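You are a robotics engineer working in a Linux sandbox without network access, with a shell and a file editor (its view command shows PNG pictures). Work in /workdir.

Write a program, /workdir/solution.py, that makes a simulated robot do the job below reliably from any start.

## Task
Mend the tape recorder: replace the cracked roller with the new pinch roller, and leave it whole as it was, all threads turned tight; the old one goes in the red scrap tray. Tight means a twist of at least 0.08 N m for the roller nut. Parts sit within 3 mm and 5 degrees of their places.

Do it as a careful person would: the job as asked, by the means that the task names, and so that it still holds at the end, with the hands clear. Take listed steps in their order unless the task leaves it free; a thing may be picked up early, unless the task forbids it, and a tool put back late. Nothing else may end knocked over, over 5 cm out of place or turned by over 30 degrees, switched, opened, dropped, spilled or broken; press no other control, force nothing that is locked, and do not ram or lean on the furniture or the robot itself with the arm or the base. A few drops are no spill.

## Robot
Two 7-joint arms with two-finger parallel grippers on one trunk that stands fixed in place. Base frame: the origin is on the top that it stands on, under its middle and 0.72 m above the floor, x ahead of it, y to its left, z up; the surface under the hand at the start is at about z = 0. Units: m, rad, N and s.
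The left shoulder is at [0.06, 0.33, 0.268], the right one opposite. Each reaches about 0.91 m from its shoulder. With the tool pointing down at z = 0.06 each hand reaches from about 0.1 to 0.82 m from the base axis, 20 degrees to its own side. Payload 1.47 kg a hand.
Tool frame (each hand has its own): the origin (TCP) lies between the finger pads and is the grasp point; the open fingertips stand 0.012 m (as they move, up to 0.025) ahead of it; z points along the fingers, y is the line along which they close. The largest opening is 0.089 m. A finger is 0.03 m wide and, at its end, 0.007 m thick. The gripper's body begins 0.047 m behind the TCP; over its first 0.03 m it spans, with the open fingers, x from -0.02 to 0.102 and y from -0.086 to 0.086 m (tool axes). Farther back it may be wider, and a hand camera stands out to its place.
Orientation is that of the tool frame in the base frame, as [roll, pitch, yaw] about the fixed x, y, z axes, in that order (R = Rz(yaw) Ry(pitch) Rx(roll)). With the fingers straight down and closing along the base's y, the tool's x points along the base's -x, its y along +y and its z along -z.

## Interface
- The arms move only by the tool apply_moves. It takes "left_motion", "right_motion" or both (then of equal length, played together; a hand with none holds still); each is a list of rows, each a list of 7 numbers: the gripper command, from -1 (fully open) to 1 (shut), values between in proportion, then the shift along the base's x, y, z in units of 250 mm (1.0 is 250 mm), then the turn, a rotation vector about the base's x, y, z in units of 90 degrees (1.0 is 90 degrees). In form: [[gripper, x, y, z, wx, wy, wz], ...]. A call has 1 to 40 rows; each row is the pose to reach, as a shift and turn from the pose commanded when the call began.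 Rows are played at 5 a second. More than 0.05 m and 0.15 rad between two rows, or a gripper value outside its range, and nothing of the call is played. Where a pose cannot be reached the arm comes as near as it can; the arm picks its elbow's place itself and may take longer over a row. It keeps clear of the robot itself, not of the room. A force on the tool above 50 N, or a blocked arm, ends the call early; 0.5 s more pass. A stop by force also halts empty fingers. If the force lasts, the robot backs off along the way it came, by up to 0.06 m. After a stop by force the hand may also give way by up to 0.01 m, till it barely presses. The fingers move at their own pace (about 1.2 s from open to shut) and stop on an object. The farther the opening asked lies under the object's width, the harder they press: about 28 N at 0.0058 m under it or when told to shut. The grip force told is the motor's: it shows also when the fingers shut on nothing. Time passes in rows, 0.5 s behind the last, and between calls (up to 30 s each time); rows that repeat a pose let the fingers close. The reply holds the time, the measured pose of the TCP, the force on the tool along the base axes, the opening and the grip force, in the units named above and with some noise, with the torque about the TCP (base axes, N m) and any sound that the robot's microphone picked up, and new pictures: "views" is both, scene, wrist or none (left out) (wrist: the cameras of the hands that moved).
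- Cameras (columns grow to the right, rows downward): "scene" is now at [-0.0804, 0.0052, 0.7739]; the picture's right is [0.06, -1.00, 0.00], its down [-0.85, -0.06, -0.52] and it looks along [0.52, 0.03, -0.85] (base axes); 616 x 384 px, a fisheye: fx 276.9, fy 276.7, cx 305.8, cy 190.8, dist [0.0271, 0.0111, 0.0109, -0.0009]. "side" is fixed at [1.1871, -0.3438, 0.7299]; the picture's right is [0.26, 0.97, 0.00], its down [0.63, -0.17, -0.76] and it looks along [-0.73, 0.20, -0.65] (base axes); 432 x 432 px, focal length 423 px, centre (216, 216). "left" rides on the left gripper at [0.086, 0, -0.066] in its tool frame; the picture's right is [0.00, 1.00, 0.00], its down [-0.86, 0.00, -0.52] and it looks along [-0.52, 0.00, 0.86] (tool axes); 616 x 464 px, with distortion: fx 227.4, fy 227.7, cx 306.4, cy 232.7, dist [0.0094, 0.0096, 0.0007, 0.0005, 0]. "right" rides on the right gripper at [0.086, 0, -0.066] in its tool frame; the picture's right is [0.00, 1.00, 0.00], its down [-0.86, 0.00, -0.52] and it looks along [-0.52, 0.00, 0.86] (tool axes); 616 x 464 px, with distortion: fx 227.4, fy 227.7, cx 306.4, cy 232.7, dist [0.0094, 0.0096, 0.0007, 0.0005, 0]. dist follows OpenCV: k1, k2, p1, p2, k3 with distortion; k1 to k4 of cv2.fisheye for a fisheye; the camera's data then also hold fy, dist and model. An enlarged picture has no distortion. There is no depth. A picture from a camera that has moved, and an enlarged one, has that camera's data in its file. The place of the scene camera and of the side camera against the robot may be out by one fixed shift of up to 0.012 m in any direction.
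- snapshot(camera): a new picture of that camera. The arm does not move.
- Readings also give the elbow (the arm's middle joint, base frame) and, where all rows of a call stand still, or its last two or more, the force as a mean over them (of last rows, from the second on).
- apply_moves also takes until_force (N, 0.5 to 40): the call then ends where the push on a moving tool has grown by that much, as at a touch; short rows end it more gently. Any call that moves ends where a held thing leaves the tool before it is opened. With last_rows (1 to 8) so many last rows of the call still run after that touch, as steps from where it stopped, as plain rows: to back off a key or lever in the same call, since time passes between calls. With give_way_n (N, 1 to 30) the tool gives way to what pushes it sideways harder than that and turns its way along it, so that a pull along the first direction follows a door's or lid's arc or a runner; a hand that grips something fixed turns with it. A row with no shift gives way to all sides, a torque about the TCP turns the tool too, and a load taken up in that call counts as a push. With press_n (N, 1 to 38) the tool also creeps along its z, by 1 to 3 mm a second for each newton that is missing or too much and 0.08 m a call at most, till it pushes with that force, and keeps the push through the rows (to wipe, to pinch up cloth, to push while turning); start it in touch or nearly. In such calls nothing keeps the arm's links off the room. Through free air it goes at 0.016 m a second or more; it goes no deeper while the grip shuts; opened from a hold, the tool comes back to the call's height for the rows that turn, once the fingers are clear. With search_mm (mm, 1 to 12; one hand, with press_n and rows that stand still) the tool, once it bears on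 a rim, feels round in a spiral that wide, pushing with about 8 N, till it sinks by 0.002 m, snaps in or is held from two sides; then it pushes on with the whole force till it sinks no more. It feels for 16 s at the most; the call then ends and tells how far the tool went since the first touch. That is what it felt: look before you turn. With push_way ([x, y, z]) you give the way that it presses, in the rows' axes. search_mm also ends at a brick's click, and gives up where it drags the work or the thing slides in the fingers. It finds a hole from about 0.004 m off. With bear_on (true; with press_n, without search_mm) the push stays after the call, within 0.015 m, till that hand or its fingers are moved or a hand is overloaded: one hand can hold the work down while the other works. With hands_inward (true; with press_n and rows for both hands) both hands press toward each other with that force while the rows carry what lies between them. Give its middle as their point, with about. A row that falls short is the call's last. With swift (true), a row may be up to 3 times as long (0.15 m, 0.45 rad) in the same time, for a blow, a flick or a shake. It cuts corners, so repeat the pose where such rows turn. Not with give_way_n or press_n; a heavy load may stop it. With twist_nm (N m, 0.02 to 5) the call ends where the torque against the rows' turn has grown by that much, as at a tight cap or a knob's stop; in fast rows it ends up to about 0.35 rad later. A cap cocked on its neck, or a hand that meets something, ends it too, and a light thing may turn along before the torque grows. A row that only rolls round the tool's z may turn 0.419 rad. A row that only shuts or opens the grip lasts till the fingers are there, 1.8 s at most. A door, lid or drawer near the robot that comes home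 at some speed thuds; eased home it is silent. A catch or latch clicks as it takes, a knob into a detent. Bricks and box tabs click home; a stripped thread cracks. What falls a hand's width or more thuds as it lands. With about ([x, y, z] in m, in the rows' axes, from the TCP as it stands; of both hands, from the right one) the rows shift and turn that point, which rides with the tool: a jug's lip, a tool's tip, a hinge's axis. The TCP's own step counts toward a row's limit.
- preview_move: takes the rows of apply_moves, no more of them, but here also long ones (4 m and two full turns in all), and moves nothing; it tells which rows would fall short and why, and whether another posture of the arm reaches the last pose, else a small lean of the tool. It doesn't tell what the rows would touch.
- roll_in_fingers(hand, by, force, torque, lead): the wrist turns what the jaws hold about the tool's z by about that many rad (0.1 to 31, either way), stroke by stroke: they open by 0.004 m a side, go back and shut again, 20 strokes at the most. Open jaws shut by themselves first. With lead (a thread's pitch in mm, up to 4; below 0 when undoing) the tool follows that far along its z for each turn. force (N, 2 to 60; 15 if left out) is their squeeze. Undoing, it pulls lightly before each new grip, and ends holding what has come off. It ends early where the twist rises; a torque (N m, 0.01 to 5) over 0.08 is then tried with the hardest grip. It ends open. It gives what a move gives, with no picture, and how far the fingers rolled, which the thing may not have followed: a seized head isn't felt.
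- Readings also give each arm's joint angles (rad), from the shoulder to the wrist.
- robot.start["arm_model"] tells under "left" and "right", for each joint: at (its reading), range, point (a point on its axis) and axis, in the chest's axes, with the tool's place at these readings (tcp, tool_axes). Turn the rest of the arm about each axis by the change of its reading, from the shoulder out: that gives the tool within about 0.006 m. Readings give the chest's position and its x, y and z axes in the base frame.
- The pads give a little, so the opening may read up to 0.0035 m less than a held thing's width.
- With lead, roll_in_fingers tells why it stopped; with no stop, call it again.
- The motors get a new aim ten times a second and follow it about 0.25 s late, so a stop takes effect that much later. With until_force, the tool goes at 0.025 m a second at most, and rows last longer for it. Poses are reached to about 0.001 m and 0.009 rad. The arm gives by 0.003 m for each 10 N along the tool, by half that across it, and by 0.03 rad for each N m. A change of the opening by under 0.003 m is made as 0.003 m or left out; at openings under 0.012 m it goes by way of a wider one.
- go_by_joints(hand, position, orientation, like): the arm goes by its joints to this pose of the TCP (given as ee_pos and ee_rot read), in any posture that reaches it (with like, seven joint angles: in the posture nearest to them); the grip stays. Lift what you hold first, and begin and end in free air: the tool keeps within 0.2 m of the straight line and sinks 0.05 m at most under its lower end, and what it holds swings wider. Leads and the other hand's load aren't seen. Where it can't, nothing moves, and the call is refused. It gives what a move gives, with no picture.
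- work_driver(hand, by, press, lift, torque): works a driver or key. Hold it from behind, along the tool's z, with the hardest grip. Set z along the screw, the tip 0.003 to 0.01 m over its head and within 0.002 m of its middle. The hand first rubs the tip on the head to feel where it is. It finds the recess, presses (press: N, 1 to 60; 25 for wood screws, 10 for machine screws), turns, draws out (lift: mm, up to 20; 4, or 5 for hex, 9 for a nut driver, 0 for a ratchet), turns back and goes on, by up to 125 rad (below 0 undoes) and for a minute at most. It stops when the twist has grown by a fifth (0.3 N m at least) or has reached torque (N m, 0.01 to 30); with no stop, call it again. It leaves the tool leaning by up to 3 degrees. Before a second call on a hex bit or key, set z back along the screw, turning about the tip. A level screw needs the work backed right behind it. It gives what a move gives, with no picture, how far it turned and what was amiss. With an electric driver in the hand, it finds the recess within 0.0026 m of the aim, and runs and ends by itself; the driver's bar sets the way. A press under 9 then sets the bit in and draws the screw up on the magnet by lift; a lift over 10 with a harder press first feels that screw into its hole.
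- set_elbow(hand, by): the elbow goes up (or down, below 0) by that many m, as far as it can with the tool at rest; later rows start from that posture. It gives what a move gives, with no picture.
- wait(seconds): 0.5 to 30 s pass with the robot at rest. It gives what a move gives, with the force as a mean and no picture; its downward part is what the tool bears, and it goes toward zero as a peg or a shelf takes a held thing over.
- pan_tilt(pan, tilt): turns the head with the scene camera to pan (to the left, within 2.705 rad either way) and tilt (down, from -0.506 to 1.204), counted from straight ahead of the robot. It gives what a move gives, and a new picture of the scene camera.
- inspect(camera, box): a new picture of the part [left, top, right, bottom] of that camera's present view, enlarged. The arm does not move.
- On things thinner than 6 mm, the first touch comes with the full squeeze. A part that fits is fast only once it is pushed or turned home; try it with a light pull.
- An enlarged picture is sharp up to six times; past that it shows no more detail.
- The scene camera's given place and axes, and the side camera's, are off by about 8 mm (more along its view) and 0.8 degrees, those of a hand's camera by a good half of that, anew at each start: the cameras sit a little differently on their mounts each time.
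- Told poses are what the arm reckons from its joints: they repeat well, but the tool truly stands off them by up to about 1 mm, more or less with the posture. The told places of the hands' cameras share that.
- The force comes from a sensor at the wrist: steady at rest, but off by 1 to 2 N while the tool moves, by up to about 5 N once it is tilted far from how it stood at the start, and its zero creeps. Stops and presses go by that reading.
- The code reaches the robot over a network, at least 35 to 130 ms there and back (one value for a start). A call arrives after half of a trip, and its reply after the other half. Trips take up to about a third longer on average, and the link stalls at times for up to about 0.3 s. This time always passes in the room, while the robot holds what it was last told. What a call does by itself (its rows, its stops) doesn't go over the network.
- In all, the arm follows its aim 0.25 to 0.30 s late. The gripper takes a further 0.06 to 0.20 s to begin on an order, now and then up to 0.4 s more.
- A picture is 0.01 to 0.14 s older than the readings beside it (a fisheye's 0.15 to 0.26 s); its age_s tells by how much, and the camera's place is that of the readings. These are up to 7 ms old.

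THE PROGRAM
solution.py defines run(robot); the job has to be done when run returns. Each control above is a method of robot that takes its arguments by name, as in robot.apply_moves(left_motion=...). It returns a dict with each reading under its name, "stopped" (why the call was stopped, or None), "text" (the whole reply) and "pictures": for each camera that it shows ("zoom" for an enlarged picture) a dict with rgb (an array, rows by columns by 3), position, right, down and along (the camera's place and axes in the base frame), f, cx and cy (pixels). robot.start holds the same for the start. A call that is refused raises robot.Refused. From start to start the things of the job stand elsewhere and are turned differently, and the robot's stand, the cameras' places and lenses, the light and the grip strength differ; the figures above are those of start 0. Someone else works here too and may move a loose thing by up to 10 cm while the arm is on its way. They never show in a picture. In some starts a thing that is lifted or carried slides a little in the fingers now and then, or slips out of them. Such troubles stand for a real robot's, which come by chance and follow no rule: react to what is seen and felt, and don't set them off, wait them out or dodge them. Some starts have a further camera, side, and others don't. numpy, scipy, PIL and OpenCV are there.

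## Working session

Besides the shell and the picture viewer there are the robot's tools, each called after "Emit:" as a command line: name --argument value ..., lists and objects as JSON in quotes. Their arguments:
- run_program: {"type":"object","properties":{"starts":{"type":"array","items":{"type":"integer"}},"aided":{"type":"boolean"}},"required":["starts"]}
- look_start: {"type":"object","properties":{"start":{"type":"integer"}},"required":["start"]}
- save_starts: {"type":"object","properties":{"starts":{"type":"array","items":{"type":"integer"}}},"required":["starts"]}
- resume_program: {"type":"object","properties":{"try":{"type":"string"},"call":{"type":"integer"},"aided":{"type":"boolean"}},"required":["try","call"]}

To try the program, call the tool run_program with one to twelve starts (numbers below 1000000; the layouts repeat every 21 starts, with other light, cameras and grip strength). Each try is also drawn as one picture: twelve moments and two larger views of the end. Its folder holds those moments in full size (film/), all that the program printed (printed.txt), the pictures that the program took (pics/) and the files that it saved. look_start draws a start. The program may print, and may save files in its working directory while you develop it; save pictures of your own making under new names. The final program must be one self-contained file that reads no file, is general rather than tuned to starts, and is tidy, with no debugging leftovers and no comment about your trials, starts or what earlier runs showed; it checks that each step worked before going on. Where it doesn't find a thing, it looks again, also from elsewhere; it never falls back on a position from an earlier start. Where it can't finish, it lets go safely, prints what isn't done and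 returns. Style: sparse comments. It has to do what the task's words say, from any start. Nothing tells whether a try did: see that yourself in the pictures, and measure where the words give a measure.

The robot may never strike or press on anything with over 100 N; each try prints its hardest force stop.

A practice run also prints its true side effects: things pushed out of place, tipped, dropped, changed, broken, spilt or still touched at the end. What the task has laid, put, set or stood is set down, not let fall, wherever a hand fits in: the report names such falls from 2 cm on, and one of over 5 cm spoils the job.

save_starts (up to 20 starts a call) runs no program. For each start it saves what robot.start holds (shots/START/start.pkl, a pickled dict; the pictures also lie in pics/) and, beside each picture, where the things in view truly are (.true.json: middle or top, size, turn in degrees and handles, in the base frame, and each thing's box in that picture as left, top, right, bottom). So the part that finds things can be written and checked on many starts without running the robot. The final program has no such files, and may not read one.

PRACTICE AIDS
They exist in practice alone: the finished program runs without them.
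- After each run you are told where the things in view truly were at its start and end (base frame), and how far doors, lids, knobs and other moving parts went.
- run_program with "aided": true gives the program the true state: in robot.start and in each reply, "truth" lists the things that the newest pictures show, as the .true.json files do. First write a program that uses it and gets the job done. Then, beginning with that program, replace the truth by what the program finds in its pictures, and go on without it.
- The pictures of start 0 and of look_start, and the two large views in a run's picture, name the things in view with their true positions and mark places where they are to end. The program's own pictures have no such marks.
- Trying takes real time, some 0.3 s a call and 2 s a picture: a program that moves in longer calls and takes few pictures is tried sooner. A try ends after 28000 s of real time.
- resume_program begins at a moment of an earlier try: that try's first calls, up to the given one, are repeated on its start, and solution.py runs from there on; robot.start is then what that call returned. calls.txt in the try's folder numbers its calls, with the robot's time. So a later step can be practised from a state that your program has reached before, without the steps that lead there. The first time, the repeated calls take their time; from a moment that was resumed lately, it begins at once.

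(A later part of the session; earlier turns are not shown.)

```bash
cd /workdir; cat dev/b_arm.py; cat dev/z_debug.py
```

```text
# ---------------------------------------------------------------- the arm

MAX_WRIST, HAND_LENGTH = 130 * DEG, 0.2467


def pointing_down(position, yaw, tilt=(0, 0, 0)):
    """A tool pose with the fingers down and the hand's camera out toward yaw, then tilted."""
    return Pose(position, spin(tilt) @ spin(yaw * UP) @ np.diag([1.0, -1.0, -1.0]))


def tilt_and_yaw(tool):
    tilt = swing(-UP, tool.R[:, 2])
    return tilt, Pose(R=spin(-tilt) @ tool.R).yaw


class Arm:
    def __init__(self, robot, side):
        self.robot, self.side = robot, side
        self.shoulder = np.add(robot.start["chest position"], robot.start["arm_model"][side]["point"][0])
        self.heard = ""
        self.note(robot.start)
        self.aim, self.opening = self.tool, self.gap

    def note(self, reply):
        side, self.stopped = self.side, reply["stopped"] or ""
        self.tool = Pose(reply[f"{side}_ee_pos"], Rotation.from_euler("xyz", reply[f"{side}_ee_rot"]).as_matrix())
        self.gap = reply[f"{side}_finger_gap"]
        self.force = np.array(reply.get(f"{side}_mean force") or reply[f"{side}_wrist_force"])
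        self.twist = reply[f"{side}_moment"][2]
        self.heard += str(reply.get("heard") or "")
        self.wrist = reply[f"{side}_joint angles"][6] * np.sign(self.shoulder[1])
        return reply

    def bearing(self, point):
        return np.arctan2(*(point - self.shoulder)[1::-1])

    def wrist_for(self, pose):
        """About where the last joint will stand at a pose, counted from the middle of its range."""
        turn = tilt_and_yaw(pose)[1] - tilt_and_yaw(self.tool)[1]
        return wrap(self.wrist + turn - self.bearing(pose.p) + self.bearing(self.tool.p))

    def with_wrist(self, pose, wrist):
        """The pose turned about its z so that the last joint stands there."""
        return Pose(pose.p, pose.R @ spin((self.wrist_for(pose) - wrist) * UP))

    def eased(self, pose, limit=MAX_WRIST):
        return self.with_wrist(pose, np.clip(self.wrist_for(pose), -limit, limit))

    def reaches(self, pose):
        flange = pose.local(self.shoulder) + (0, 0, HAND_LENGTH)
        stretch = np.hypot(np.hypot(*flange[:2]) - 0.076, flange[2])
        off_trunk = np.hypot(*pose.at((0, 0, -HAND_LENGTH))[:2])
        return (0.13 < stretch < 0.63 and off_trunk > 0.14 and pose.R[2, 2] < -0.6
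                and abs(self.wrist_for(pose)) <= MAX_WRIST)

    def line(self, start, goal, step=0.04):
        (tilt, yaw), (end_tilt, _) = tilt_and_yaw(start), tilt_and_yaw(goal)
        turn = wrap(self.bearing(goal.p) - self.bearing(start.p)) + self.wrist_for(goal) - self.wrist_for(start)
        count = int(max(np.linalg.norm(goal.p - start.p) / step,
                        (abs(turn) + np.linalg.norm(end_tilt - tilt)) / 0.14)) + 1
        return [pointing_down(start.p + t * (goal.p - start.p), yaw + t * turn, tilt + t * (end_tilt - tilt))
                for t in np.arange(1, count + 1) / count]

    def play(self, poses, **options):
        """Pass through the poses. Tells whether the last was reached."""
        command = float(np.clip(1 - 2 * self.opening / FULL_GAP, -1, 1))
        size = 40 if options else 20
        for first in range(0, len(poses), size):
            batch = poses[first:first + size]
            rows = [[command, *((pose.p - self.aim.p) / 0.25).tolist(),
                     *(spin_of(pose.R @ self.aim.R.T) / (np.pi / 2)).tolist()] for pose in batch]
            reply = self.note(self.robot.apply_moves(**{f"{self.side}_motion": rows}, **options))
            if self.stopped or "out of reach" in reply["text"]:
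                self.aim = self.tool
                return False
            self.aim = batch[-1]
        return True

    def move(self, *goals, step=0.04):
        """Go through free air in straight lines. Tells whether it got there."""
        poses = []
        for goal in goals:
            poses += self.line(poses[-1] if poses else self.aim, goal, step)
        if not self.play(poses + poses[-1:]):
            return False
        # Rows count from the commanded pose, which is only known through the readings.
        off, turn = self.tool.p - self.aim.p, spin_of(self.tool.R @ self.aim.R.T)
        share = 0.4 if np.linalg.norm(off) < 0.0012 and np.linalg.norm(turn) < 0.012 else 1.0
        self.aim = self.aim.moved(share * off, share * turn)
        return True

    def feel(self, goal, force, step=0.002):
        """Go toward goal until the push has grown by force. Tells whether it was stopped."""
        arrived = self.play(self.line(self.aim, goal, step), until_force=force)
        if not arrived and not self.stopped:
            raise Setback("the hand fell short of its way")
        return not arrived

    def seek_hole(self):
        """Feel round in a small spiral until the load sinks, and follow it down."""
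        self.play([self.aim] * 3, press_n=6, search_mm=2)
        self.aim = self.tool

    def set_fingers(self, opening):
        self.opening = opening
        self.play([self.aim] * 3)

    def roll(self, **options):
        """Turn what lies between the fingers. Gives the reason for a stop."""
        self.note(self.robot.roll_in_fingers(hand=self.side, **options))
        self.aim, self.opening = self.tool, self.gap
        return self.stopped

    def park(self):
        rest = np.array([0.36, np.sign(self.shoulder[1]) * 0.38, 0.4])
        self.move(self.eased(self.aim.raised(max(0, 0.3 - self.aim.p[2]))), self.eased(pointing_down(rest, self.bearing(rest))))


# ---- dev only
import time as _time, traceback as _tb
np.set_printoptions(precision=1, suppress=True, linewidth=200)
_run = run
GAIN = 1
DROP, DROP_MAX, DROP_PARTS = 0, 3, ('head cover', 'roller nut', 'new roller', 'cracked roller')
class _Log:
    def __init__(s, r): s._r = r; s.start = r.start; s.Refused = r.Refused; s.n = 0; s.truth = None
    def maybe_drop(s, name, k):
        j = _J and _J[0]
        if not (DROP and name == 'apply_moves' and len(k) == 1 and j and j.held): return
        (key, rows), = k.items()
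        if np.abs(rows[-1][1:4]).max() * 250 < 30 or j.held.name not in DROP_PARTS: return
        if 'rng' not in _Log.__dict__: _Log.rng = np.random.default_rng(int(abs(j.recorder.p[0]) * 1e7)); _Log.drops = {}
        length = np.linalg.norm(np.diff([[0, 0, 0]] + [r[1:4] for r in rows], axis=0), axis=1).sum() * 0.25
        if _Log.drops.get(j.held.name, 0) >= DROP_MAX or _Log.rng.random() > DROP * min(1, length / 0.2): return
        _Log.drops[j.held.name] = _Log.drops.get(j.held.name, 0) + 1
        i = int(_Log.rng.integers(0, max(1, len(rows) - 2)))
        rows = [list(r) for r in rows[:i + 4]]
        for r in rows[i:]: r[0] = float(1 - 2 * (j.held.width + 0.005) / FULL_GAP)
        s._r.apply_moves(**{key: rows + rows[-1:] * 2}); s.n += 1
        r = s._r.apply_moves(**{key: [[1, 0, 0, 0, 0, 0, 0]] * 3}, views='both'); r['stopped'] = 'made drop'
        nm = {'new roller': 'pinch roller'}.get(j.held.name, j.held.name)
        th = r['truth']['things'] if isinstance(r.get('truth'), dict) else r.get('truth') or []
        print('DROP', j.held.name, 'row', i, 'of', len(k[key]), [(j.recorder.local(t['centre']).round(3).tolist(), t.get('tilt'), t.get('yaw')) for t in th if t['name'] == nm and 'centre' in t])
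        return r
    def __getattr__(s, name):
        def call(**k):
            r = s.maybe_drop(name, k) or getattr(s._r, name)(**k); s.n += 1
            for c, pic in (r.get('pictures') or {}).items():
                if GAIN != 1 and c != 'scene': pic['rgb'] = np.clip(pic['rgb'] * float(GAIN), 0, 255).astype(np.uint8)
            side = k.get('hand') or ('left' if 'left_motion' in k else 'right' if 'right_motion' in k else None)
            if r.get('truth'): s.truth = r['truth']['things'] if isinstance(r['truth'], dict) else r['truth']
            if side:
                extra = [l.replace('hand out of reach, approached as far as the arm can', 'SHORT')[:160] for l in r['text'].split('\n') if not (l.startswith(('left_', 'right_', 'time_s', 'chest', 'head pan')) or 'joints allow' in l or 'changed by as much' in l)]
                rows = k.get(side + '_motion')
                opts = {a: b for a, b in k.items() if not a.endswith('motion') and a != 'hand'}
                p = np.array(r[side + '_ee_pos'])
                if _J and _J[0].recorder: p = _J[0].recorder.local(p)
                print(f"   #{s.n} t={r['time_s']} {name[:4]} {len(rows) if rows else ''} {opts or ''} p={p*1000} F={r[side+'_wrist_force']} Mz={r[side+'_moment'][2]} gap={r[side+'_finger_gap']} j7={r[side+'_joint angles'][6]} el={r[side+'_elbow'][2]:.2f}", extra or '')
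            return r
        return call
_J = []
def _truth(j, part):
    nm = {'new roller': 'pinch roller', 'scrap tray': 'red scrap tray'}.get(part.name, part.name)
    return [f"T{j.recorder.local(t['centre']) * 1000} {t.get('tilt')}" for t in (j.robot.truth or []) if t['name'] == nm and 'centre' in t]
_confirm = Bench.confirm
def confirm(self, part, guess):
    got = []
    _a = View.likeness
    def ag(v, pt, ps):
        r = _a(v, pt, ps); got.append(int(100 * r) or f"({int(100 * v.agreement(placed(pt.face, ps))[1])})"); return r
    View.likeness = ag
    pose = _confirm(self, part, guess)
    View.likeness = _a
    L = self.recorder.local
    extra = ''
    if pose and part is self.held:
        g = self.arm.tool.inv() @ pose; extra = f"grip {g.p*1000} {swing(-UP, g.R[:, 2])/DEG}"
    print(f"  #{self.robot.n} confirm {part.name} guess {L(guess.p)*1000} ->", pose and f"{L(pose.p)*1000} tilt {pose.tilt/DEG:.1f} yaw {wrap(pose.yaw-self.recorder.yaw)/DEG:.1f}", got, extra, _truth(self, part) or '')
    return pose
Bench.confirm = confirm
_track = Bench.track
def track(self, view, edges, play):
    pose = _track(self, view, edges, play)
    print(f"  #{self.robot.n} track", pose and f"{pose.p*1000} {pose.yaw/DEG:.2f} {np.round(view.agreement(placed(edges, pose)), 2).tolist()}")
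    return pose
Bench.track = track
_sweep = sweep
def sweep(view, edges, centre, radius, *a):
    r = _sweep(view, edges, centre, radius, *a)
    if radius > 0.05: print('    sweep', [(round(float(s), 2), (_J[0].recorder.local(p.p) if _J[0].recorder else p.p).round(3).tolist()) for s, p in r])
    return r
_survey = Bench.survey
def survey(self):
    _survey(self); print('  survey', self.arm.side, self.recorder.p * 1000, round(self.recorder.yaw / DEG, 2), 'mount', self.mount.p * 1000, spin_of(self.mount.R) / DEG * 10)
Bench.survey = survey
_roomiest = Bench.roomiest
def roomiest(self, tools, part, extra):
    t = _time.process_time(); i = _roomiest(self, tools, part, extra); T = tools[i]
    print(f"  plan {part.name} p={self.recorder.local(T.p)*1000} yaw_r={wrap(tilt_and_yaw(T)[1]-self.recorder.yaw)/DEG:.0f} wrist={self.arm.wrist_for(T)/DEG:.0f} tilt={T.tilt/DEG:.0f} crowd={self.crowding(T.at(hand_points(open_gap(part))), part):.2f} extra={extra and round(float(extra[i]),2)} cpu={_time.process_time()-t:.1f}")
    return i
Bench.roomiest = roomiest
_init = Bench.__init__
def init(self, robot): _init(self, robot); _J[:] = [self]
Bench.__init__ = init
def run(robot):
    _J.clear(); t = _time.time()
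    try: _run(_Log(robot))
    except Exception: _tb.print_exc(file=__import__('sys').stdout)
    print('real', round(_time.time() - t)); print(' ' * 4000)
```

```bash
cd /workdir; cat dev/c_job.py
```

```text
# ---------------------------------------------------------------- the bench

TURNS = np.arange(0, 360, 7.5) * DEG
LEANS = np.array(sorted(range(-42, 43, 7), key=abs)) * DEG
HOLDS = [(lean, offset) for lean in LEANS for offset in (0, -0.009, 0.009)
         if 0.015 * np.sin(abs(lean)) - offset * np.sin(lean) < 0.0037]
WRISTS = np.array([0, 110, -110]) * DEG
LOOKOUTS = [(0, -0.04), (-0.24, 0), (0.24, 0), (-0.12, -0.2), (0.12, -0.2), (-0.12, 0.15), (0.12, 0.15),
            (-0.36, -0.12), (0.36, -0.12)]


class Bench:
    """Finds and handles the things with one hand. places holds their poses in the recorder's frame."""

    def __init__(self, robot):
        self.robot = robot
        self.arms = [Arm(robot, side) for side in ("left", "right")]
        self.arm = self.recorder = self.lens = self.held = self.grip = self.fallen = None
        self.mount, self.places, self.taken_spots = Pose(), {}, []

    # -- seeing

    def place_of(self, part):
        return self.arm.tool @ self.grip if part is self.held else self.recorder @ self.places[part]

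    def view(self, picture, sought=None, told=None):
        blinds = [(self.arm.tool, b) for b in [PALM, *finger_boxes(self.arm.gap)]]
        blinds.append((self.recorder, CASE))
        for part in self.places:
            if part is not sought and (part is self.held or part is COVER):
                blinds.append((self.place_of(part), part.box))
        return View(picture, self.mount, blinds, told)

    def snapshot(self, sought=None):
        side = self.arm.side
        picture = self.robot.snapshot(camera=side)["pictures"][side]
        self.lens = picture, self.arm.tool.inv() @ camera_pose(picture)
        return self.view(picture, sought)

    def outlook(self, sought):
        """What the hand's camera covers from where it is now, without a new picture."""
        picture, in_tool = self.lens
        return self.view(picture, sought, self.arm.tool @ in_tool)

    def close_up(self, part, pose):
        if not part.round:
            return self.snapshot(part)
        outlook, middle = self.outlook(part), pose.at(part.box.mean(0))
        size = np.array(outlook.rgb.shape[1::-1])
        half = size / 2 * max(1 / 6, 0.06 / outlook.pixel_at(middle) / size[0])
        centre = np.clip(outlook.project(middle), half, size - half)
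        frame = np.round([*(centre - half), *(centre + half)]).astype(int).tolist()
        return self.view(self.robot.inspect(camera=self.arm.side, box=frame)["pictures"]["zoom"], part)

    def confirm(self, part, guess):
        """Look closely for a part near guess. Gives its pose, or None."""
        view = self.close_up(part, guess)
        if part is self.held:
            x, y, z = self.arm.tool.R.T
            start = view.likeliest(part, guess, [0.005 * x, 0.0005 * y, 0.006 * z], [0 * x, 0.12 * y, 0 * z], 0.001)
        elif part.round:
            (_, start), = sweep(view, part.face, guess.p, 0.012, 0.0004)
        else:
            (_, start), = sweep(view, part.face, guess.p, 0.04, 0.0015, guess.yaw + np.arange(-20, 21, 2) * DEG)
        tilt, turn = (0 if part is TRAY else 0.1), (0 if part.round else 0.05)
        play = (0.005, 0.005, 0.001 + tilt / 20, tilt, tilt, turn)
        pose = max((fit([view], part.edges, pose, play, 0.002) for pose in (guess, start)),
                   key=lambda pose: view.likeness(part, pose))
        if view.likeness(part, pose) > (0.62 if part.round else 0.72):
            return pose
        return view.leaning(part, start) if part is COVER and part is not self.held else None

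    def sightings(self, part, view):
        """The likeliest poses of a part in a wide picture."""
        cell, yaws = (0.001, [0.0]) if part.round else (0.002, np.arange(-90, 90, 3) * DEG)
        if part in self.places:
            yaws = np.add(yaws, self.place_of(part).yaw)
        below = self.arm.tool.p * (1, 1, 0) + BOARD_TOP * UP
        found = sweep(view, part.face, below, 0.24, cell, yaws, 3)
        if part is not TRAY:
            for level in (DECK_TOP + 0.002, NUT_SEAT.p[2]):
                found += sweep(view, part.face, self.recorder.p + level * UP, 0.15, cell, yaws, 2)
        return [pose for score, pose in sorted(found, key=lambda pair: -pair[0])[:3] if score > 0.3]

    def vantage(self, point, height, wrist=0.0):
        """A pose at that height that points at point, leaning outward as far as the reach needs."""
        outward = spin(self.arm.bearing(point) * UP)[:, 0]
        for lean in LEANS:
            rise = height - point[2]
            pose = self.arm.with_wrist(pointing_down(point + rise * (UP - np.tan(lean) * outward), 0,
                                                     lean * np.cross(outward, UP)), wrist)
            if self.arm.reaches(pose):
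                break
        return pose

    def search(self, part, start):
        lookouts = sorted((self.recorder @ flat(x, y) for x, y in LOOKOUTS), key=lambda p: apart(p, start))
        for wrist, lookout in [*product(WRISTS, [start]), *product(WRISTS, lookouts)]:
            self.travel(self.vantage(lookout.p, 0.23 if wrist else 0.21, wrist), exact=False)
            for guess in self.sightings(part, self.snapshot(part)):
                pose = self.confirm(part, guess)
                if pose:
                    return pose
        raise Setback(f"the {part.name} was not found")

    def find(self, part, lookout=None):
        """Where a part is now. Looks first where it was last, or else from the lookout."""
        pose = None
        if part in self.places:
            last = self.place_of(part)
            outlook, top = self.outlook(part), last.at(part.rim[:, :3])
            if apart(last, self.arm.tool) > 0.09 or outlook.shows(top).mean() < 0.6:
                self.travel(self.vantage(last.p, max(0.18, last.p[2] + 0.08)), exact=False)
            pose = self.confirm(part, last)
        else:
            last = self.recorder @ flat(*lookout)
        pose = pose or self.search(part, last)
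        if pose.tilt < 4 * DEG:
            pose = flat(*pose.p, pose.yaw)
        self.places[part] = self.recorder.inv() @ pose
        return pose

    def recorder_edges(self):
        covered = apart(self.places[COVER], COVER_SEAT) < 0.01 and self.held is not COVER
        return np.vstack([DECK_EDGES, KEY_EDGES, placed(COVER.rim, self.places[COVER]) if covered else PLATE_EDGES])

    def spot_recorder(self):
        """The recorder's rough pose, by the head's camera."""
        edges = np.vstack([DECK_EDGES, placed(COVER.rim, COVER_SEAT), BOARD_EDGES])
        for pan, tilt in ((0, 0.95), (0.45, 0.9), (-0.45, 0.9), (0, 0.6)):
            view = View(self.robot.pan_tilt(pan=pan, tilt=tilt)["pictures"]["scene"])
            centre = spin(pan * UP) @ (0.47, 0, 0)
            (score, pose), = sweep(view, edges, centre, 0.35, 0.004, np.arange(0, 360, 3) * DEG)
            if score > 0.42:
                return pose
        raise Setback("the tape recorder was not found")

    def survey(self):
        """Find the recorder, choose a hand and fit its camera's mount from views all round."""
        for arm in self.arms:
            arm.opening = FULL_GAP
            arm.park()
        self.recorder, self.mount, self.places = self.spot_recorder(), Pose(), {COVER: COVER_SEAT}
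        ends = self.recorder.at([(-0.24, -0.05, 0), (0.24, 0, 0)])
        self.arm = min(self.arms, key=lambda arm: np.linalg.norm(ends - arm.shoulder, axis=1).max())
        edges, views, poses = self.recorder_edges(), [], []
        for wrist, x, height in ((0, 0, 0.25), (-120, -0.07, 0.22), (-40, 0.05, 0.17), (40, -0.07, 0.22),
                                 (120, 0.05, 0.17)):
            if not self.travel(self.vantage(self.recorder.at((x, -0.04, DECK_TOP)), height, wrist * DEG), exact=False):
                continue
            view = self.snapshot(COVER)
            view.blinds = [blind for blind in view.blinds if blind[1] is not CASE]
            pose = self.track(view, edges, 0.02)
            if pose:
                self.recorder = flat(*pose.p[:2], 0, pose.yaw)
                views.append(view)
                poses.append(pose)
        if len(views) < 4:
            raise Setback("the hand's camera did not make out the tape recorder")
        equations = np.vstack([np.hstack([np.eye(3)[:, :2], -view.told.R]) for view in views])
        x, y, *shift = np.linalg.lstsq(equations, np.hstack([pose.p for pose in poses]), rcond=None)[0]
        for view in views:
            view.mount = Pose(shift)
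        self.recorder = fit(views, edges, flat(x, y, 0, poses[-1].yaw), (0.01, 0.01, 0, 0, 0, 0.05), 0.004,
                            mount_play=(0.01, 0.01, 0.01, 0.01, 0.01, 0.01))
        self.mount = views[0].mount
        if min(view.agreement(placed(edges, self.recorder))[1] for view in views) < 0.45:
            raise Setback("the views of the tape recorder do not agree")

    def track(self, view, edges, play):
        """The recorder's pose in a picture, sought near the known one and then farther off."""
        pose = self.recorder
        for far in (False, True):
            if far:
                (_, pose), = sweep(view, edges, pose.p * (1, 1, 0), 0.12, 0.002,
                                   self.recorder.yaw + np.arange(-30, 31, 1.5) * DEG)
            pose = fit([view], edges, pose, (0.02, 0.02, play, 0, 0, 0.05), 0.003 + play / 4)
            shown, fitting = view.agreement(placed(edges, pose))
            if shown > 0.25 and fitting > 0.55:
                return pose
        return None

    def refit(self):
        pose = self.track(self.snapshot(self.held is not COVER and COVER), self.recorder_edges(), 0.002)
        if not pose:
            raise Setback("the tape recorder was not made out")
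        self.recorder = pose

    def measure_grip(self):
        """See how the held part sits in the fingers. Tells whether that worked."""
        pose = self.confirm(self.held, self.place_of(self.held))
        if pose:
            self.grip = self.arm.tool.inv() @ pose
        return pose is not None

    def study_grip(self):
        """Measure the grip, if need be with the hand turned to other light for a moment."""
        if self.measure_grip():
            return True
        here, seen = self.arm.aim, False
        for wrist in WRISTS:
            if not seen:
                self.travel(self.overhead(here).moved(0.02 * UP, (wrist - self.arm.wrist_for(here)) * UP), exact=False)
                seen = self.measure_grip()
        self.travel(here)
        return seen

    # -- planning

    def room(self, points, but):
        """How far the points stay from each solid."""
        solids = [(Pose(), b) for b in [CASE, *FITTINGS]] + self.taken_spots
        for part, place in self.places.items():
            if part is not but:
                solids += [(place, b) for b in (TRAY_SOLIDS if part is TRAY else [part.box])]
        return np.array([distance_to_box((self.recorder @ place).local(points), b).min() for place, b in solids])

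    def crowding(self, points, but):
        room = self.room(points, but)
        return (np.maximum(0, 1 - room / 0.012) ** 2 + 5 * (room < 0.0005)).sum()

    def roomiest(self, tools, part, extra):
        """The index of the tool pose that suits the arm and leaves the open hand the most room."""
        arm, costs = self.arm, {}
        for i, tool in enumerate(tools):
            if arm.reaches(tool) and arm.reaches(self.overhead(tool)):
                wrist = arm.wrist_for(tool)
                costs[i] = 2 * tool.tilt + 0.04 * wrist ** 2 + 0.03 * abs(wrist - arm.wrist) + extra[i]
        best, least, hand = None, np.inf, hand_points(open_gap(part))
        for i in sorted(costs, key=costs.get):
            if costs[i] < least:
                cost = costs[i] + self.crowding(tools[i].at(hand), part)
                if cost < least and self.room(tools[i].raised(0.025).at(hand), part).min() > 0.003:
                    best, least = i, cost
        if best is None:
            raise Setback(f"the hand cannot get at the {part.name} or its place")
        return best

    def overhead(self, tool):
        """The pose over tool at which hand and load pass over the recorder."""
        hang = 0.03
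        if self.held:
            hang = max(hang, tool.p[2] - (tool @ self.grip).at(filled(self.held.box, 1))[:, 2].min())
        return tool.raised(max(0, 0.133 + hang - tool.p[2]))

    # -- moving

    def check_hold(self):
        part = self.held
        if part and self.arm.gap < part.width - 0.006:
            self.let_go()
            self.fallen = part
            raise Setback(f"the {part.name} slipped out of the fingers")

    def move(self, *goals, exact=True, **options):
        arrived = self.arm.move(*goals, **options)
        if not arrived and self.held:
            self.arm.set_fingers(0)
        self.check_hold()
        if exact and not arrived:
            raise Setback("the hand did not get to its place")
        return arrived

    def travel(self, goal, exact=True):
        """Go to goal over the top of everything. Tells whether it got there."""
        aim = self.arm.aim
        if apart(aim, goal) > 0.006 or np.linalg.norm(spin_of(goal.R @ aim.R.T)) > 0.1:
            above = self.overhead(goal)
            arrived = self.move(self.overhead(aim), above, exact=exact)
            if above.p[2] - goal.p[2] < 0.001 or not arrived:
                return arrived
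        return self.move(goal, exact=exact)

    def feel(self, goal, force, step=0.002):
        stopped = self.arm.feel(goal, force, step)
        self.check_hold()
        return stopped

    def straddle(self, part, holds=HOLDS):
        """Bring the open fingers round a part, looking at it again just before."""
        arm, place = self.arm, self.place_of(part)
        ways = [(turn, *hold) for turn in (TURNS if part.round else (0, np.pi)) for hold in holds]
        for _ in range(4):
            tools = [place @ grasp(part, *way) for way in ways]
            tool = tools[self.roomiest(tools, part, [50 * abs(offset) for _, _, offset in ways])]
            arm.opening = open_gap(part)
            self.travel(tool.raised(0.036))
            planned, place = place, self.find(part)
            if np.linalg.norm(place.p - planned.p) < 0.004:
                break
        else:
            raise Setback(f"the {part.name} does not stay in one place")
        tool = tool.moved(place.p - planned.p, (0 if part.round else wrap(place.yaw - planned.yaw)) * UP)
        self.travel(tool.raised(0.036))
        if self.feel(tool, 5, 0.004) and arm.tool.p[2] > tool.p[2] + 0.003:
            raise Setback(f"the fingers met something on their way round the {part.name}")

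    def clasp(self, part):
        self.arm.set_fingers(0)
        if not -0.004 < self.arm.gap - part.width < 0.003:
            raise Setback(f"the {part.name} is not between the fingers")
        self.held, self.grip = part, self.arm.tool.inv() @ self.place_of(part)

    def take(self, part):
        self.fallen = None
        self.straddle(part)
        self.clasp(part)
        self.move(self.arm.aim.raised(0.036), step=0.004)

    def let_go(self):
        part, self.places[self.held] = self.held, self.recorder.inv() @ self.place_of(self.held)
        self.held = None
        self.arm.set_fingers(open_gap(part))

    def bring(self, targets, height, extra=None):
        """Hold the part at that height over the best of its target poses; gives that target.

        Targets are in the recorder's frame. The grip is measured there, as the part may have slid.
        """
        for _ in range(3):
            tools = [self.recorder @ target @ self.grip.inv() for target in targets]
            best = self.roomiest(tools, self.held, extra or [0] * len(tools))
            self.travel(tools[best].raised(height))
            if not self.study_grip():
                break
            if (self.place_of(self.held).R[2, 2] > np.cos(6 * DEG)
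                    and apart(self.place_of(self.held), self.recorder @ targets[best]) < 0.005):
                break
        return targets[best]

    def tool_for(self, target):
        """The tool pose that brings the held part to a target in the recorder's frame."""
        goal, now = self.recorder @ target, self.place_of(self.held)
        if self.held.round:
            goal.R = spin(swing(now.R[:, 2], UP)) @ now.R
        return goal @ self.grip.inv()

    def underside(self):
        """The height of the held part's underside."""
        return self.recorder.local(self.place_of(self.held).p)[2]

    def is_down(self, height):
        """Whether the held part's underside is below that height. It may have slid on the way."""
        return self.underside() < height or (self.measure_grip() and self.underside() < height)

    def set_down(self, spots):
        """Set the held part down on the roomiest spot, the earlier ones preferred, and look at it."""
        part, targets, extra = self.held, [], []
        body = filled(part.box + [[0, 0, 0.012], [0, 0, 0]], 0.01)
        for rank, spot in enumerate(spots):
            cost = 0.15 * rank + self.crowding((self.recorder @ spot).at(body), part)
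            for turn in TURNS[::2] if part.round else (0, np.pi):
                targets.append(spot @ flat(0, 0, 0, turn))
                extra.append(cost)
        target = self.bring(targets, 0.03, extra)
        tool = self.tool_for(target)
        self.move(tool.raised(0.025))
        touched = self.feel(tool.raised(-0.012), 3, 0.0015)
        if not touched or not self.is_down(target.p[2] + 0.005):
            self.taken_spots.append((target, part.box))
            raise Setback(f"the place for the {part.name} is not free")
        self.let_go()
        self.move(self.arm.aim.raised(0.045), step=0.015)
        self.find(part)

    def set_aside(self):
        if self.held is COVER:
            self.set_down([flat(x, y, BOARD_TOP) for x in (0.245, -0.245) for y in (0.075, -0.075, 0)])
        else:
            self.set_down([flat(x, -0.04, DECK_TOP) for x in (0.105, -0.105)])

    def slip_on(self, rest):
        """Lower the held part over the spindle to the height where it rests, and let go."""
        part, seat = self.held, flat(*NUT_SEAT.p[:2], rest)
        above = SPINDLE_TOP - rest
        self.bring([seat @ flat(0, 0, 0, turn) for turn in TURNS], above + 0.008)
        for _ in range(3):
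            self.refit()
            if not self.study_grip():
                raise Setback(f"the {part.name} was not made out in the fingers")
            tool = self.tool_for(seat)
            self.move(tool.raised(above + 0.003))
            self.feel(tool.raised(-0.002), 9, 0.0008)
            for _ in ("tip", "shoulder"):
                if not self.is_down(rest + 0.0025):
                    self.arm.seek_hole()
                    self.check_hold()
            if self.is_down(rest + 0.0025) and apart(self.arm.tool, tool) < 0.003:
                return self.let_go()
            self.move(self.arm.aim.raised(SPINDLE_TOP + 0.008 - self.underside()), step=0.004)
        raise Setback(f"the {part.name} does not go down the spindle")


# ---------------------------------------------------------------- the job

TIGHT = 0.08


class Repair(Bench):
    """Each step first sees how things stand, so it can be taken up again after a setback."""

    def on_spindle(self, part):
        return apart(self.places[part], NUT_SEAT) < 0.0025 and self.places[part].p[2] < SPINDLE_TOP - 0.002

    def seated(self, part, seat, play):
        place = self.places[part]
        return apart(place, seat) < 0.002 and abs(place.p[2] - seat.p[2]) < play and place.tilt < 3 * DEG

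    def look_at_spindle(self):
        self.travel(self.vantage(self.recorder.at(NUT_SEAT.p), 0.18), exact=False)
        self.refit()

    def remove_cover(self):
        self.find(TRAY, lookout=(0.24, 0))
        self.find(COVER)
        if self.fallen is COVER or not self.cover_is_aside():
            self.take(COVER)
            self.set_aside()
        if not self.cover_is_aside():
            raise Setback("the cover does not lie on the board")

    def cover_is_aside(self):
        return self.places[COVER].p[2] < BOARD_TOP + 0.008 and self.places[COVER].tilt < 6 * DEG

    def remove_nut(self):
        self.look_at_spindle()
        self.places.setdefault(NUT, NUT_SEAT)
        self.find(NUT)
        if apart(self.places[NUT], NUT_SEAT) > 0.03:
            return
        if self.on_spindle(NUT):
            self.straddle(NUT, holds=[(0, 0)])
            self.unscrew()
        else:
            self.take(NUT)
        self.set_aside()

    def unscrew(self):
        grip = self.arm.tool.inv() @ self.place_of(NUT)
        for _ in range(6):
            if "come off" in self.arm.roll(by=-31, lead=-0.8, force=30):
                self.arm.opening, self.held, self.grip = 0, NUT, grip
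                self.check_hold()
                self.measure_grip()
                if self.feel(self.arm.eased(self.arm.aim.raised(0.012), 160 * DEG), 8, 0.001):
                    self.let_go()
                    raise Setback("the nut still hangs on its thread")
                return
            self.centre_on_nut()
        raise Setback("the nut does not come off")

    def centre_on_nut(self):
        """Set the open fingers round the nut again, as it has moved along its thread."""
        x, y, z = self.find(NUT).p
        if apart(self.places[NUT], NUT_SEAT) > 0.003:
            raise Setback("the nut is not on the spindle")
        height = max(z, self.recorder.at(NUT_SEAT.p)[2]) + grasp(NUT).p[2]
        self.travel(self.arm.eased(pointing_down((x, y, height), self.arm.tool.yaw), 150 * DEG))

    def scrap_old_roller(self):
        self.places.setdefault(OLD_ROLLER, ROLLER_SEAT)
        self.find(TRAY)
        self.find(OLD_ROLLER)
        if self.fallen is OLD_ROLLER or not self.in_tray():
            self.take(OLD_ROLLER)
            self.travel(self.vantage(self.place_of(TRAY).p, 0.17), exact=False)
            self.find(TRAY)
            self.set_down([self.places[TRAY] @ flat(x, 0, TRAY_FLOOR) for x in (0, -0.022, 0.022)])
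            self.find(TRAY)
        if not self.in_tray():
            raise Setback("the cracked roller does not lie in the tray")

    def in_tray(self):
        x, y, z = np.abs(self.places[TRAY].local(self.places[OLD_ROLLER].p))
        return x < 0.04 and y < 0.03 and z < 0.012

    def fit_new_roller(self):
        self.find(NEW_ROLLER, lookout=(-0.22, -0.04))
        if not self.seated(NEW_ROLLER, ROLLER_SEAT, 0.002):
            self.take(NEW_ROLLER)
            self.slip_on(ROLLER_SEAT.p[2])
            self.move(self.arm.aim.raised(0.045), step=0.015)
            self.find(NEW_ROLLER)
        if not self.seated(NEW_ROLLER, ROLLER_SEAT, 0.002):
            raise Setback("the new roller does not sit on its collar")

    def fit_nut(self):
        self.find(NUT)
        if self.on_spindle(NUT):
            self.straddle(NUT, holds=[(0, 0)])
        else:
            self.take(NUT)
            self.slip_on(THREAD_START)
        for _ in range(6):
            self.centre_on_nut()
            if "twist" in self.arm.roll(by=31, lead=0.8, force=20, torque=1.5 * TIGHT):
                self.centre_on_nut()
                if self.seated(NUT, NUT_SEAT, 0.001) and self.nut_is_tight():
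                    self.move(self.arm.aim.raised(0.04), step=0.015)
                    return
        raise Setback("the nut does not turn down tight")

    def nut_is_tight(self):
        """Twist the nut home in small steps and read the torque that it stands."""
        arm = self.arm
        idle, most = arm.twist, 0
        arm.set_fingers(0)
        for _ in range(50):
            arm.play([arm.aim.moved(0, -0.016 * UP)])
            most = max(most, arm.twist - idle)
            if most > 2.5 * TIGHT:
                break
        arm.set_fingers(open_gap(NUT))
        return most > 1.5 * TIGHT

    def fit_cover(self):
        self.find(COVER)
        self.take(COVER)
        seat = self.bring([COVER_SEAT], 0.04)
        self.refit()
        tool = self.tool_for(seat)
        self.move(tool.raised(0.036))
        self.arm.heard = ""
        self.feel(tool.raised(-0.002), 4, 0.0015)
        if not self.is_down(seat.p[2] + 0.004):
            raise Setback("the cover does not go over the heads")
        self.press_home()
        self.let_go()
        self.move(self.arm.aim.raised(0.05), step=0.015)
        self.refit()
        self.find(COVER)
        if not self.seated(COVER, COVER_SEAT, 0.0012):
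            raise Setback("the cover does not sit in its place")

    def press_home(self):
        """Press in small steps, giving way to sideways forces, until the cover snaps in."""
        arm = self.arm
        idle = arm.force
        for _ in range(14):
            push = arm.force - idle
            if "snap" in arm.heard or push[2] > 34 or self.underside() < COVER_SEAT.p[2] - 0.004:
                break
            arm.play([arm.aim.moved([*0.00012 * push[:2], -0.0018])] * 3)
        arm.play(arm.line(arm.aim, arm.tool, 0.004) + [arm.tool] * 2)
        if "snap" not in arm.heard:
            raise Setback("the cover did not snap in")

    def recover(self):
        """Put down what is held and lift the hand clear."""
        if not self.arm:
            return
        if self.held:
            self.move(self.overhead(self.arm.aim), exact=False)
            self.set_aside()
        self.arm.set_fingers(max(self.arm.gap + 0.006, 0.035))
        self.move(self.overhead(self.arm.aim), exact=False)

    def attempt(self, step):
        for tries in range(6):
            try:
                if tries:
                    self.recover()
                step()
                return True
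            except (Setback, self.robot.Refused) as setback:
                print(f"setback: {setback}")
        return False

    def leave(self):
        """Set down whatever is still held, right below if need be, and draw the hand back."""
        def lower():
            if self.held and self.feel(self.arm.eased(self.arm.aim.raised(-self.underside() - 0.005)), 3, 0.005):
                self.let_go()

        if self.arm:
            self.attempt(lower)
            self.arm.park()


def run(robot):
    repair = Repair(robot)
    steps = [("find the tape recorder", repair.survey),
             ("take the head cover off", repair.remove_cover),
             ("take the roller nut off", repair.remove_nut),
             ("put the cracked roller in the scrap tray", repair.scrap_old_roller),
             ("fit the new roller", repair.fit_new_roller),
             ("screw the roller nut tight", repair.fit_nut),
             ("press the head cover on", repair.fit_cover)]
    while steps and repair.attempt(steps[0][1]):
        print("done:", steps.pop(0)[0])
    repair.leave()
    for text, _ in steps:
        print("NOT DONE:", text)
```

```bash
cd /workdir; sed -n 225,330p runs/032_start209/printed.txt | cut -c1-230
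```

```text
   #186 t=606.5 appl 16  p=[242.6  75.7 229.8] F=[0.1, -0.3, 0.1] Mz=0.0 gap=0.0715 j7=1.686 el=0.52 
    sweep [(0.51, [0.243, 0.076, 0.008]), (0.38, [0.216, 0.076, 0.008]), (0.35, [0.174, -0.023, 0.008])]
    sweep [(0.31, [0.145, 0.032, 0.085]), (0.27, [0.089, 0.07, 0.085])]
    sweep [(0.27, [0.104, 0.06, 0.102]), (0.24, [0.108, 0.113, 0.102])]
  #188 confirm head cover guess [242.6  75.7   7.9] -> [242.6  74.6  11.3] tilt 3.2 yaw 0.5 [91, 91, 91]  ['T[243.   76.4  25.9] 0']
   #189 t=610.4 appl 11  p=[242.6  74.9 163.3] F=[0.2, -0.6, 0.4] Mz=0.01 gap=0.0715 j7=0.637 el=0.55 
   #190 t=611.6 appl 3  p=[243.   74.   86.3] F=[0.0, -0.7, 0.1] Mz=0.01 gap=0.0715 j7=0.686 el=0.56 
   #191 t=614.2 appl 10 {'until_force': 5} p=[242.8  74.2  49.6] F=[0.0, -0.4, 0.2] Mz=0.01 gap=0.0715 j7=0.777 el=0.56 
   #192 t=616.4 appl 3  p=[242.6  74.5  49.7] F=[0.2, -0.6, 0.0] Mz=0.01 gap=0.0533 j7=0.78 el=0.56 
   #193 t=619.2 appl 11  p=[242.   74.5  86.2] F=[0.1, -0.9, -0.5] Mz=0.0 gap=0.0533 j7=0.689 el=0.56 
  plan head cover p=[  0.1 -58.2 121.4] yaw_r=180 wrist=3 tilt=0 crowd=0.00 extra=0.0 cpu=0.0
   #194 t=622.0 appl 11  p=[  0.3 -58.7 170.4] F=[0.2, -0.5, -0.4] Mz=0.0 gap=0.0533 j7=0.29 el=0.56 
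   #195 t=623.0 appl 2  p=[  0.5 -57.8 161.5] F=[-0.3, -0.5, -0.3] Mz=0.0 gap=0.0533 j7=0.297 el=0.56 
  #196 confirm head cover guess [  0.3 -57.6 123.2] -> None ['(55)', '(63)', '(55)']  ['T[  1.2 -57.8 137.9] 0']
   #197 t=625.1 appl 5  p=[  0.1 -57.8 191.5] F=[0.0, -0.4, -0.1] Mz=0.0 gap=0.0528 j7=-0.017 el=0.56 
  #198 confirm head cover guess [  0.1 -57.6 153.1] -> [  1.8 -58.7 149.3] tilt 0.5 yaw -17.0 [86, 86, 86] grip [-2.  -0.2 42.2] [ 0.2  0.2 -0. ] ['T[  0.2 -57.9 167.9] 0']
   #199 t=627.1 appl 5  p=[  0.3 -58.  175.4] F=[0.2, -0.5, 0.1] Mz=0.0 gap=0.0528 j7=0.283 el=0.56 
   #200 t=628.1 appl 2  p=[  0.3 -58.1 161.8] F=[-0.1, -0.5, -0.2] Mz=0.0 gap=0.0528 j7=0.295 el=0.56 
  #201 track [470.5  81.3   0.2] 171.45 [0.34, 0.84]
   #202 t=629.2 appl 2  p=[ -2.3 -57.9 161.4] F=[0.1, -0.5, -0.3] Mz=0.0 gap=0.0528 j7=0.293 el=0.56 
   #203 t=635.0 appl 26 {'until_force': 4} p=[ -2.2 -57.8 126.5] F=[-0.7, -0.5, 0.6] Mz=-0.01 gap=0.0528 j7=0.305 el=0.55 
   #204 t=636.2 appl 3  p=[ -2.3 -57.7 126.2] F=[-2.3, -0.4, 3.8] Mz=0.01 gap=0.0528 j7=0.311 el=0.55 
   #205 t=637.5 appl 3  p=[ -2.3 -57.6 126.1] F=[-3.3, 0.2, 6.0] Mz=0.01 gap=0.0528 j7=0.314 el=0.55 
   #206 t=638.7 appl 3  p=[ -2.1 -57.4 125.9] F=[-5.3, 1.1, 10.1] Mz=0.01 gap=0.0528 j7=0.316 el=0.55 
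   #207 t=639.9 appl 3  p=[ -2.  -57.4 125.9] F=[-4.8, -0.1, 13.0] Mz=0.02 gap=0.0528 j7=0.314 el=0.55 
   #208 t=641.1 appl 3  p=[ -2.  -57.5 125.9] F=[-3.3, -0.2, 14.3] Mz=0.02 gap=0.0528 j7=0.316 el=0.55 
   #209 t=642.3 appl 3  p=[ -2.  -57.5 125.8] F=[-5.2, 0.9, 17.8] Mz=0.02 gap=0.0528 j7=0.316 el=0.55 
   #210 t=643.5 appl 3  p=[ -1.6 -57.5 124.9] F=[-7.7, 1.6, 20.5] Mz=0.05 gap=0.0528 j7=0.316 el=0.55 ['heard: snap']
   #211 t=645.1 appl 5  p=[ -1.6 -57.5 124.9] F=[0.2, -0.7, 0.3] Mz=0.0 gap=0.0528 j7=0.316 el=0.55 
   #212 t=646.8 appl 3  p=[ -1.6 -57.6 124.8] F=[-0.3, -0.6, 0.2] Mz=0.0 gap=0.0712 j7=0.319 el=0.55 
   #213 t=648.4 appl 5  p=[ -1.3 -57.3 174.8] F=[-0.1, -0.3, -0.1] Mz=0.0 gap=0.0712 j7=0.29 el=0.56 
  #214 track [471.2  81.2   0.4] 171.40 [0.8, 0.71]
  #215 confirm head cover guess [  0.3 -57.7  82.7] -> None [52, '(43)', 52, '(58)']  ['T[ -0.2 -57.4 100.6] 0']
   #216 t=650.7 appl 5  p=[  0.7 -58.  209.2] F=[0.0, -0.4, -0.2] Mz=0.0 gap=0.0712 j7=-0.014 el=0.56 
    sweep [(0.37, [-0.068, -0.234, 0.008]), (0.35, [-0.057, -0.279, 0.008]), (0.34, [-0.026, -0.228, 0.008])]
    sweep [(0.39, [-0.001, -0.075, 0.085]), (0.37, [0.017, -0.129, 0.085])]
    sweep [(0.42, [0.001, -0.129, 0.102]), (0.35, [-0.01, -0.07, 0.102])]
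  #218 confirm head cover guess [   1.3 -129.3  102. ] -> None ['(55)', '(64)', '(55)', '(58)']  ['T[ -0.2 -57.4 100.6] 0']
  #219 confirm head cover guess [ -0.8 -75.   85. ] -> None ['(58)', '(58)', '(58)', '(0)']  ['T[ -0.2 -57.4 100.6] 0']
  #220 confirm head cover guess [  17.5 -128.8   85. ] -> None ['(58)', '(60)', '(58)', '(57)']  ['T[ -0.2 -57.4 100.6] 0']
   #221 t=657.2 appl 16  p=[  0.4 -57.8 229.7] F=[-0.2, -0.4, 0.0] Mz=0.0 gap=0.0712 j7=1.913 el=0.56 
    sweep [(0.41, [-0.075, -0.16, 0.008]), (0.37, [-0.117, -0.166, 0.008]), (0.34, [-0.22, -0.099, 0.008])]
    sweep [(0.76, [0.001, -0.059, 0.085]), (0.51, [0.002, -0.095, 0.085])]
    sweep [(0.58, [0.007, -0.07, 0.102]), (0.49, [0.003, -0.101, 0.102])]
  #223 confirm head cover guess [  0.8 -58.5  85. ] -> [  1.7 -60.3  86.6] tilt 1.0 yaw 0.3 [92, 92, 92]  ['T[ -0.2 -57.4 100.6] 0']
setback: the cover does not sit in its place
   #224 t=660.2 appl 3  p=[  0.4 -57.8 229.6] F=[-0.1, -0.2, -0.4] Mz=0.0 gap=0.0772 j7=1.911 el=0.56 
   #225 t=661.2 appl 2  p=[  0.4 -57.8 229.7] F=[-0.2, -0.3, 0.0] Mz=0.0 gap=0.0772 j7=1.911 el=0.56 
  #226 confirm head cover guess [  1.7 -60.3  86.6] -> [  1.7 -60.1  86.7] tilt 0.8 yaw 0.3 [91, 91, 91]  ['T[ -0.2 -57.4 100.6] 0']
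  plan head cover p=[  1.7 -60.1 125.3] yaw_r=-180 wrist=15 tilt=0 crowd=0.00 extra=0.0 cpu=0.0
   #227 t=664.9 appl 14  p=[  1.5 -60.3 162.2] F=[0.0, -0.5, 0.0] Mz=0.0 gap=0.0712 j7=0.295 el=0.56 
   #228 t=665.9 appl 2  p=[  1.1 -60.4 161.7] F=[-0.1, -0.6, -0.1] Mz=0.0 gap=0.0712 j7=0.297 el=0.56 
  #229 confirm head cover guess [  1.7 -60.1  86.7] -> None ['(49)', '(51)', '(49)', 60]  ['T[ -0.2 -57.4 100.6] 0']
   #230 t=668.1 appl 5  p=[  2.1 -60.2 210. ] F=[-0.1, -0.2, -0.2] Mz=0.0 gap=0.0712 j7=-0.019 el=0.56 
    sweep [(0.36, [-0.073, -0.235, 0.008]), (0.36, [-0.055, -0.283, 0.008]), (0.35, [0.038, -0.271, 0.008])]
    sweep [(0.37, [-0.001, -0.075, 0.085]), (0.36, [0.017, -0.129, 0.085])]
    sweep [(0.41, [-0.05, -0.139, 0.102]), (0.36, [-0.079, -0.143, 0.102])]
  #232 confirm head cover guess [ -49.8 -139.   102. ] -> None ['(57)', '(57)', '(57)', '(63)']  ['T[ -0.2 -57.4 100.6] 0']
  #233 confirm head cover guess [ -0.8 -75.   85. ] -> None ['(58)', 68, 68, '(45)']  ['T[ -0.2 -57.4 100.6] 0']
  #234 confirm head cover guess [ -72.6 -235.4    7.6] -> None ['(57)', '(53)', '(57)', '(61)']  ['T[ -0.2 -57.4 100.6] 0']
   #235 t=674.6 appl 16  p=[  1.7 -60.1 229.2] F=[-0.3, -0.4, 0.1] Mz=0.0 gap=0.0712 j7=1.913 el=0.56 
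    sweep [(0.4, [-0.074, -0.161, 0.008]), (0.37, [-0.22, -0.104, 0.008]), (0.36, [-0.116, -0.167, 0.008])]
    sweep [(0.73, [0.001, -0.059, 0.085]), (0.53, [0.004, -0.094, 0.085])]
    sweep [(0.56, [0.007, -0.07, 0.102]), (0.51, [-0.005, -0.102, 0.102])]
  #237 confirm head cover guess [  0.8 -58.5  85. ] -> [  0.1 -56.7  82.8] tilt 3.1 yaw -0.9 [91, 91, 91]  ['T[ -0.2 -57.4 100.6] 0']
  plan head cover p=[  0.1 -56.7 121.4] yaw_r=179 wrist=15 tilt=0 crowd=0.00 extra=0.0 cpu=0.0
   #238 t=679.1 appl 14  p=[  0.4 -56.4 162.4] F=[-0.1, -0.3, -0.1] Mz=0.0 gap=0.0712 j7=0.29 el=0.56 
   #239 t=680.1 appl 2  p=[  0.2 -56.8 157.2] F=[-0.1, -0.6, 0.5] Mz=0.0 gap=0.0712 j7=0.284 el=0.56 
  #240 confirm head cover guess [  0.1 -56.7  82.8] -> None ['(34)', '(47)', '(34)', 64]  ['T[ -0.2 -57.4 100.6] 0']
   #241 t=682.3 appl 5  p=[  0.  -56.4 209.2] F=[0.1, -0.2, -0.1] Mz=0.0 gap=0.0712 j7=-0.016 el=0.56 
    sweep [(0.35, [-0.027, -0.226, 0.008]), (0.35, [-0.057, -0.279, 0.008]), (0.34, [0.015, -0.22, 0.008])]
    sweep [(0.4, [-0.001, -0.075, 0.085]), (0.37, [0.017, -0.129, 0.085])]
    sweep [(0.41, [0.001, -0.127, 0.102]), (0.36, [-0.01, -0.068, 0.102])]
  #243 confirm head cover guess [   1.  -127.3  102. ] -> None ['(55)', '(64)', '(55)', '(61)']  ['T[ -0.2 -57.4 100.6] 0']
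  #244 confirm head cover guess [ -0.8 -75.   85. ] -> None ['(61)', '(61)', '(61)', '(0)']  ['T[ -0.2 -57.4 100.6] 0']
  #245 confirm head cover guess [  17.5 -128.8   85. ] -> None ['(54)', '(60)', '(54)', '(57)']  ['T[ -0.2 -57.4 100.6] 0']
   #246 t=688.6 appl 16  p=[  0.2 -57.2 230.4] F=[-0.1, -0.2, 0.0] Mz=0.0 gap=0.0712 j7=1.909 el=0.56 
    sweep [(0.41, [-0.075, -0.16, 0.008]), (0.35, [-0.117, -0.166, 0.008]), (0.33, [-0.033, -0.157, 0.008])]
    sweep [(0.7, [0.001, -0.059, 0.085]), (0.49, [-0.07, -0.152, 0.085])]
    sweep [(0.59, [0.007, -0.07, 0.102]), (0.49, [-0.005, -0.1, 0.102])]
  #248 confirm head cover guess [  0.8 -58.5  85. ] -> [  1.3 -59.5  86. ] tilt 0.6 yaw 0.2 [92, 92, 92]  ['T[ -0.2 -57.4 100.6] 0']
  plan head cover p=[  1.3 -59.5 124.6] yaw_r=-180 wrist=16 tilt=0 crowd=0.00 extra=0.0 cpu=0.0
   #249 t=693.0 appl 14  p=[  1.5 -59.1 162.5] F=[0.1, -0.3, 0.3] Mz=0.0 gap=0.0712 j7=0.293 el=0.56 
   #250 t=694.0 appl 2  p=[  1.4 -60.2 160.6] F=[-0.5, -0.5, 0.3] Mz=0.0 gap=0.0712 j7=0.293 el=0.56 
  #251 confirm head cover guess [  1.3 -59.5  86. ] -> None ['(48)', '(48)', '(48)', '(0)']  ['T[ -0.2 -57.4 100.6] 0']
   #252 t=696.1 appl 5  p=[  1.1 -59.1 209.4] F=[-0.2, -0.3, 0.1] Mz=0.0 gap=0.0712 j7=-0.014 el=0.56 
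    sweep [(0.35, [-0.068, -0.233, 0.008]), (0.35, [-0.032, -0.228, 0.008]), (0.34, [-0.066, -0.282, 0.008])]
    sweep [(0.38, [0.018, -0.131, 0.085]), (0.37, [-0.001, -0.077, 0.085])]
    sweep [(0.4, [0.001, -0.129, 0.102]), (0.34, [-0.08, -0.142, 0.102])]
  #254 confirm head cover guess [   1.3 -129.3  102. ] -> None ['(59)', '(59)', '(59)', '(58)']  ['T[ -0.2 -57.4 100.6] 0']
  #255 confirm head cover guess [  17.8 -130.8   85. ] -> None ['(52)', '(51)', '(52)', '(63)']  ['T[ -0.2 -57.4 100.6] 0']
  #256 confirm head cover guess [ -0.5 -76.9  85. ] -> None ['(60)', '(61)', '(60)', '(68)']  ['T[ -0.2 -57.4 100.6] 0']
   #257 t=702.4 appl 16  p=[  1.  -59.  229.2] F=[0.0, -0.6, -0.1] Mz=0.0 gap=0.0712 j7=1.911 el=0.56 
    sweep [(0.38, [-0.075, -0.159, 0.008]), (0.37, [-0.221, -0.105, 0.008]), (0.35, [0.247, -0.07, 0.008])]
    sweep [(0.68, [0.001, -0.062, 0.085]), (0.52, [0.004, -0.094, 0.085])]
    sweep [(0.54, [0.009, -0.071, 0.102]), (0.51, [-0.005, -0.102, 0.102])]
  #259 confirm head cover guess [  1.4 -62.5  85. ] -> [  0.2 -57.4  82.5] tilt 2.4 yaw -0.8 [67, 92, 92]  ['T[ -0.2 -57.4 100.6] 0']
  plan head cover p=[  0.2 -57.4 121.1] yaw_r=179 wrist=15 tilt=0 crowd=0.00 extra=0.0 cpu=0.0
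   #260 t=706.9 appl 14  p=[  0.3 -57.3 162.4] F=[-0.2, -0.4, 0.4] Mz=0.0 gap=0.0712 j7=0.288 el=0.56 
   #261 t=707.9 appl 2  p=[  0.3 -57.7 157.3] F=[-0.1, -0.3, 0.4] Mz=0.0 gap=0.0712 j7=0.283 el=0.56 
  #262 confirm head cover guess [  0.2 -57.4  82.5] -> None ['(33)', '(55)', '(33)', 66]  ['T[ -0.2 -57.4 100.6] 0']
   #263 t=710.0 appl 5  p=[  0.3 -57.7 210.1] F=[-0.1, -0.3, 0.0] Mz=0.0 gap=0.0712 j7=-0.021 el=0.56 
    sweep [(0.37, [-0.068, -0.234, 0.008]), (0.36, [-0.027, -0.228, 0.008]), (0.35, [-0.057, -0.279, 0.008])]
    sweep [(0.4, [-0.001, -0.075, 0.085]), (0.36, [0.018, -0.131, 0.085])]
    sweep [(0.43, [0.001, -0.129, 0.102]), (0.37, [-0.01, -0.07, 0.102])]
  #265 confirm head cover guess [   1.3 -129.3  102. ] -> None ['(54)', '(64)', '(54)', '(59)']  ['T[ -0.2 -57.4 100.6] 0']
```

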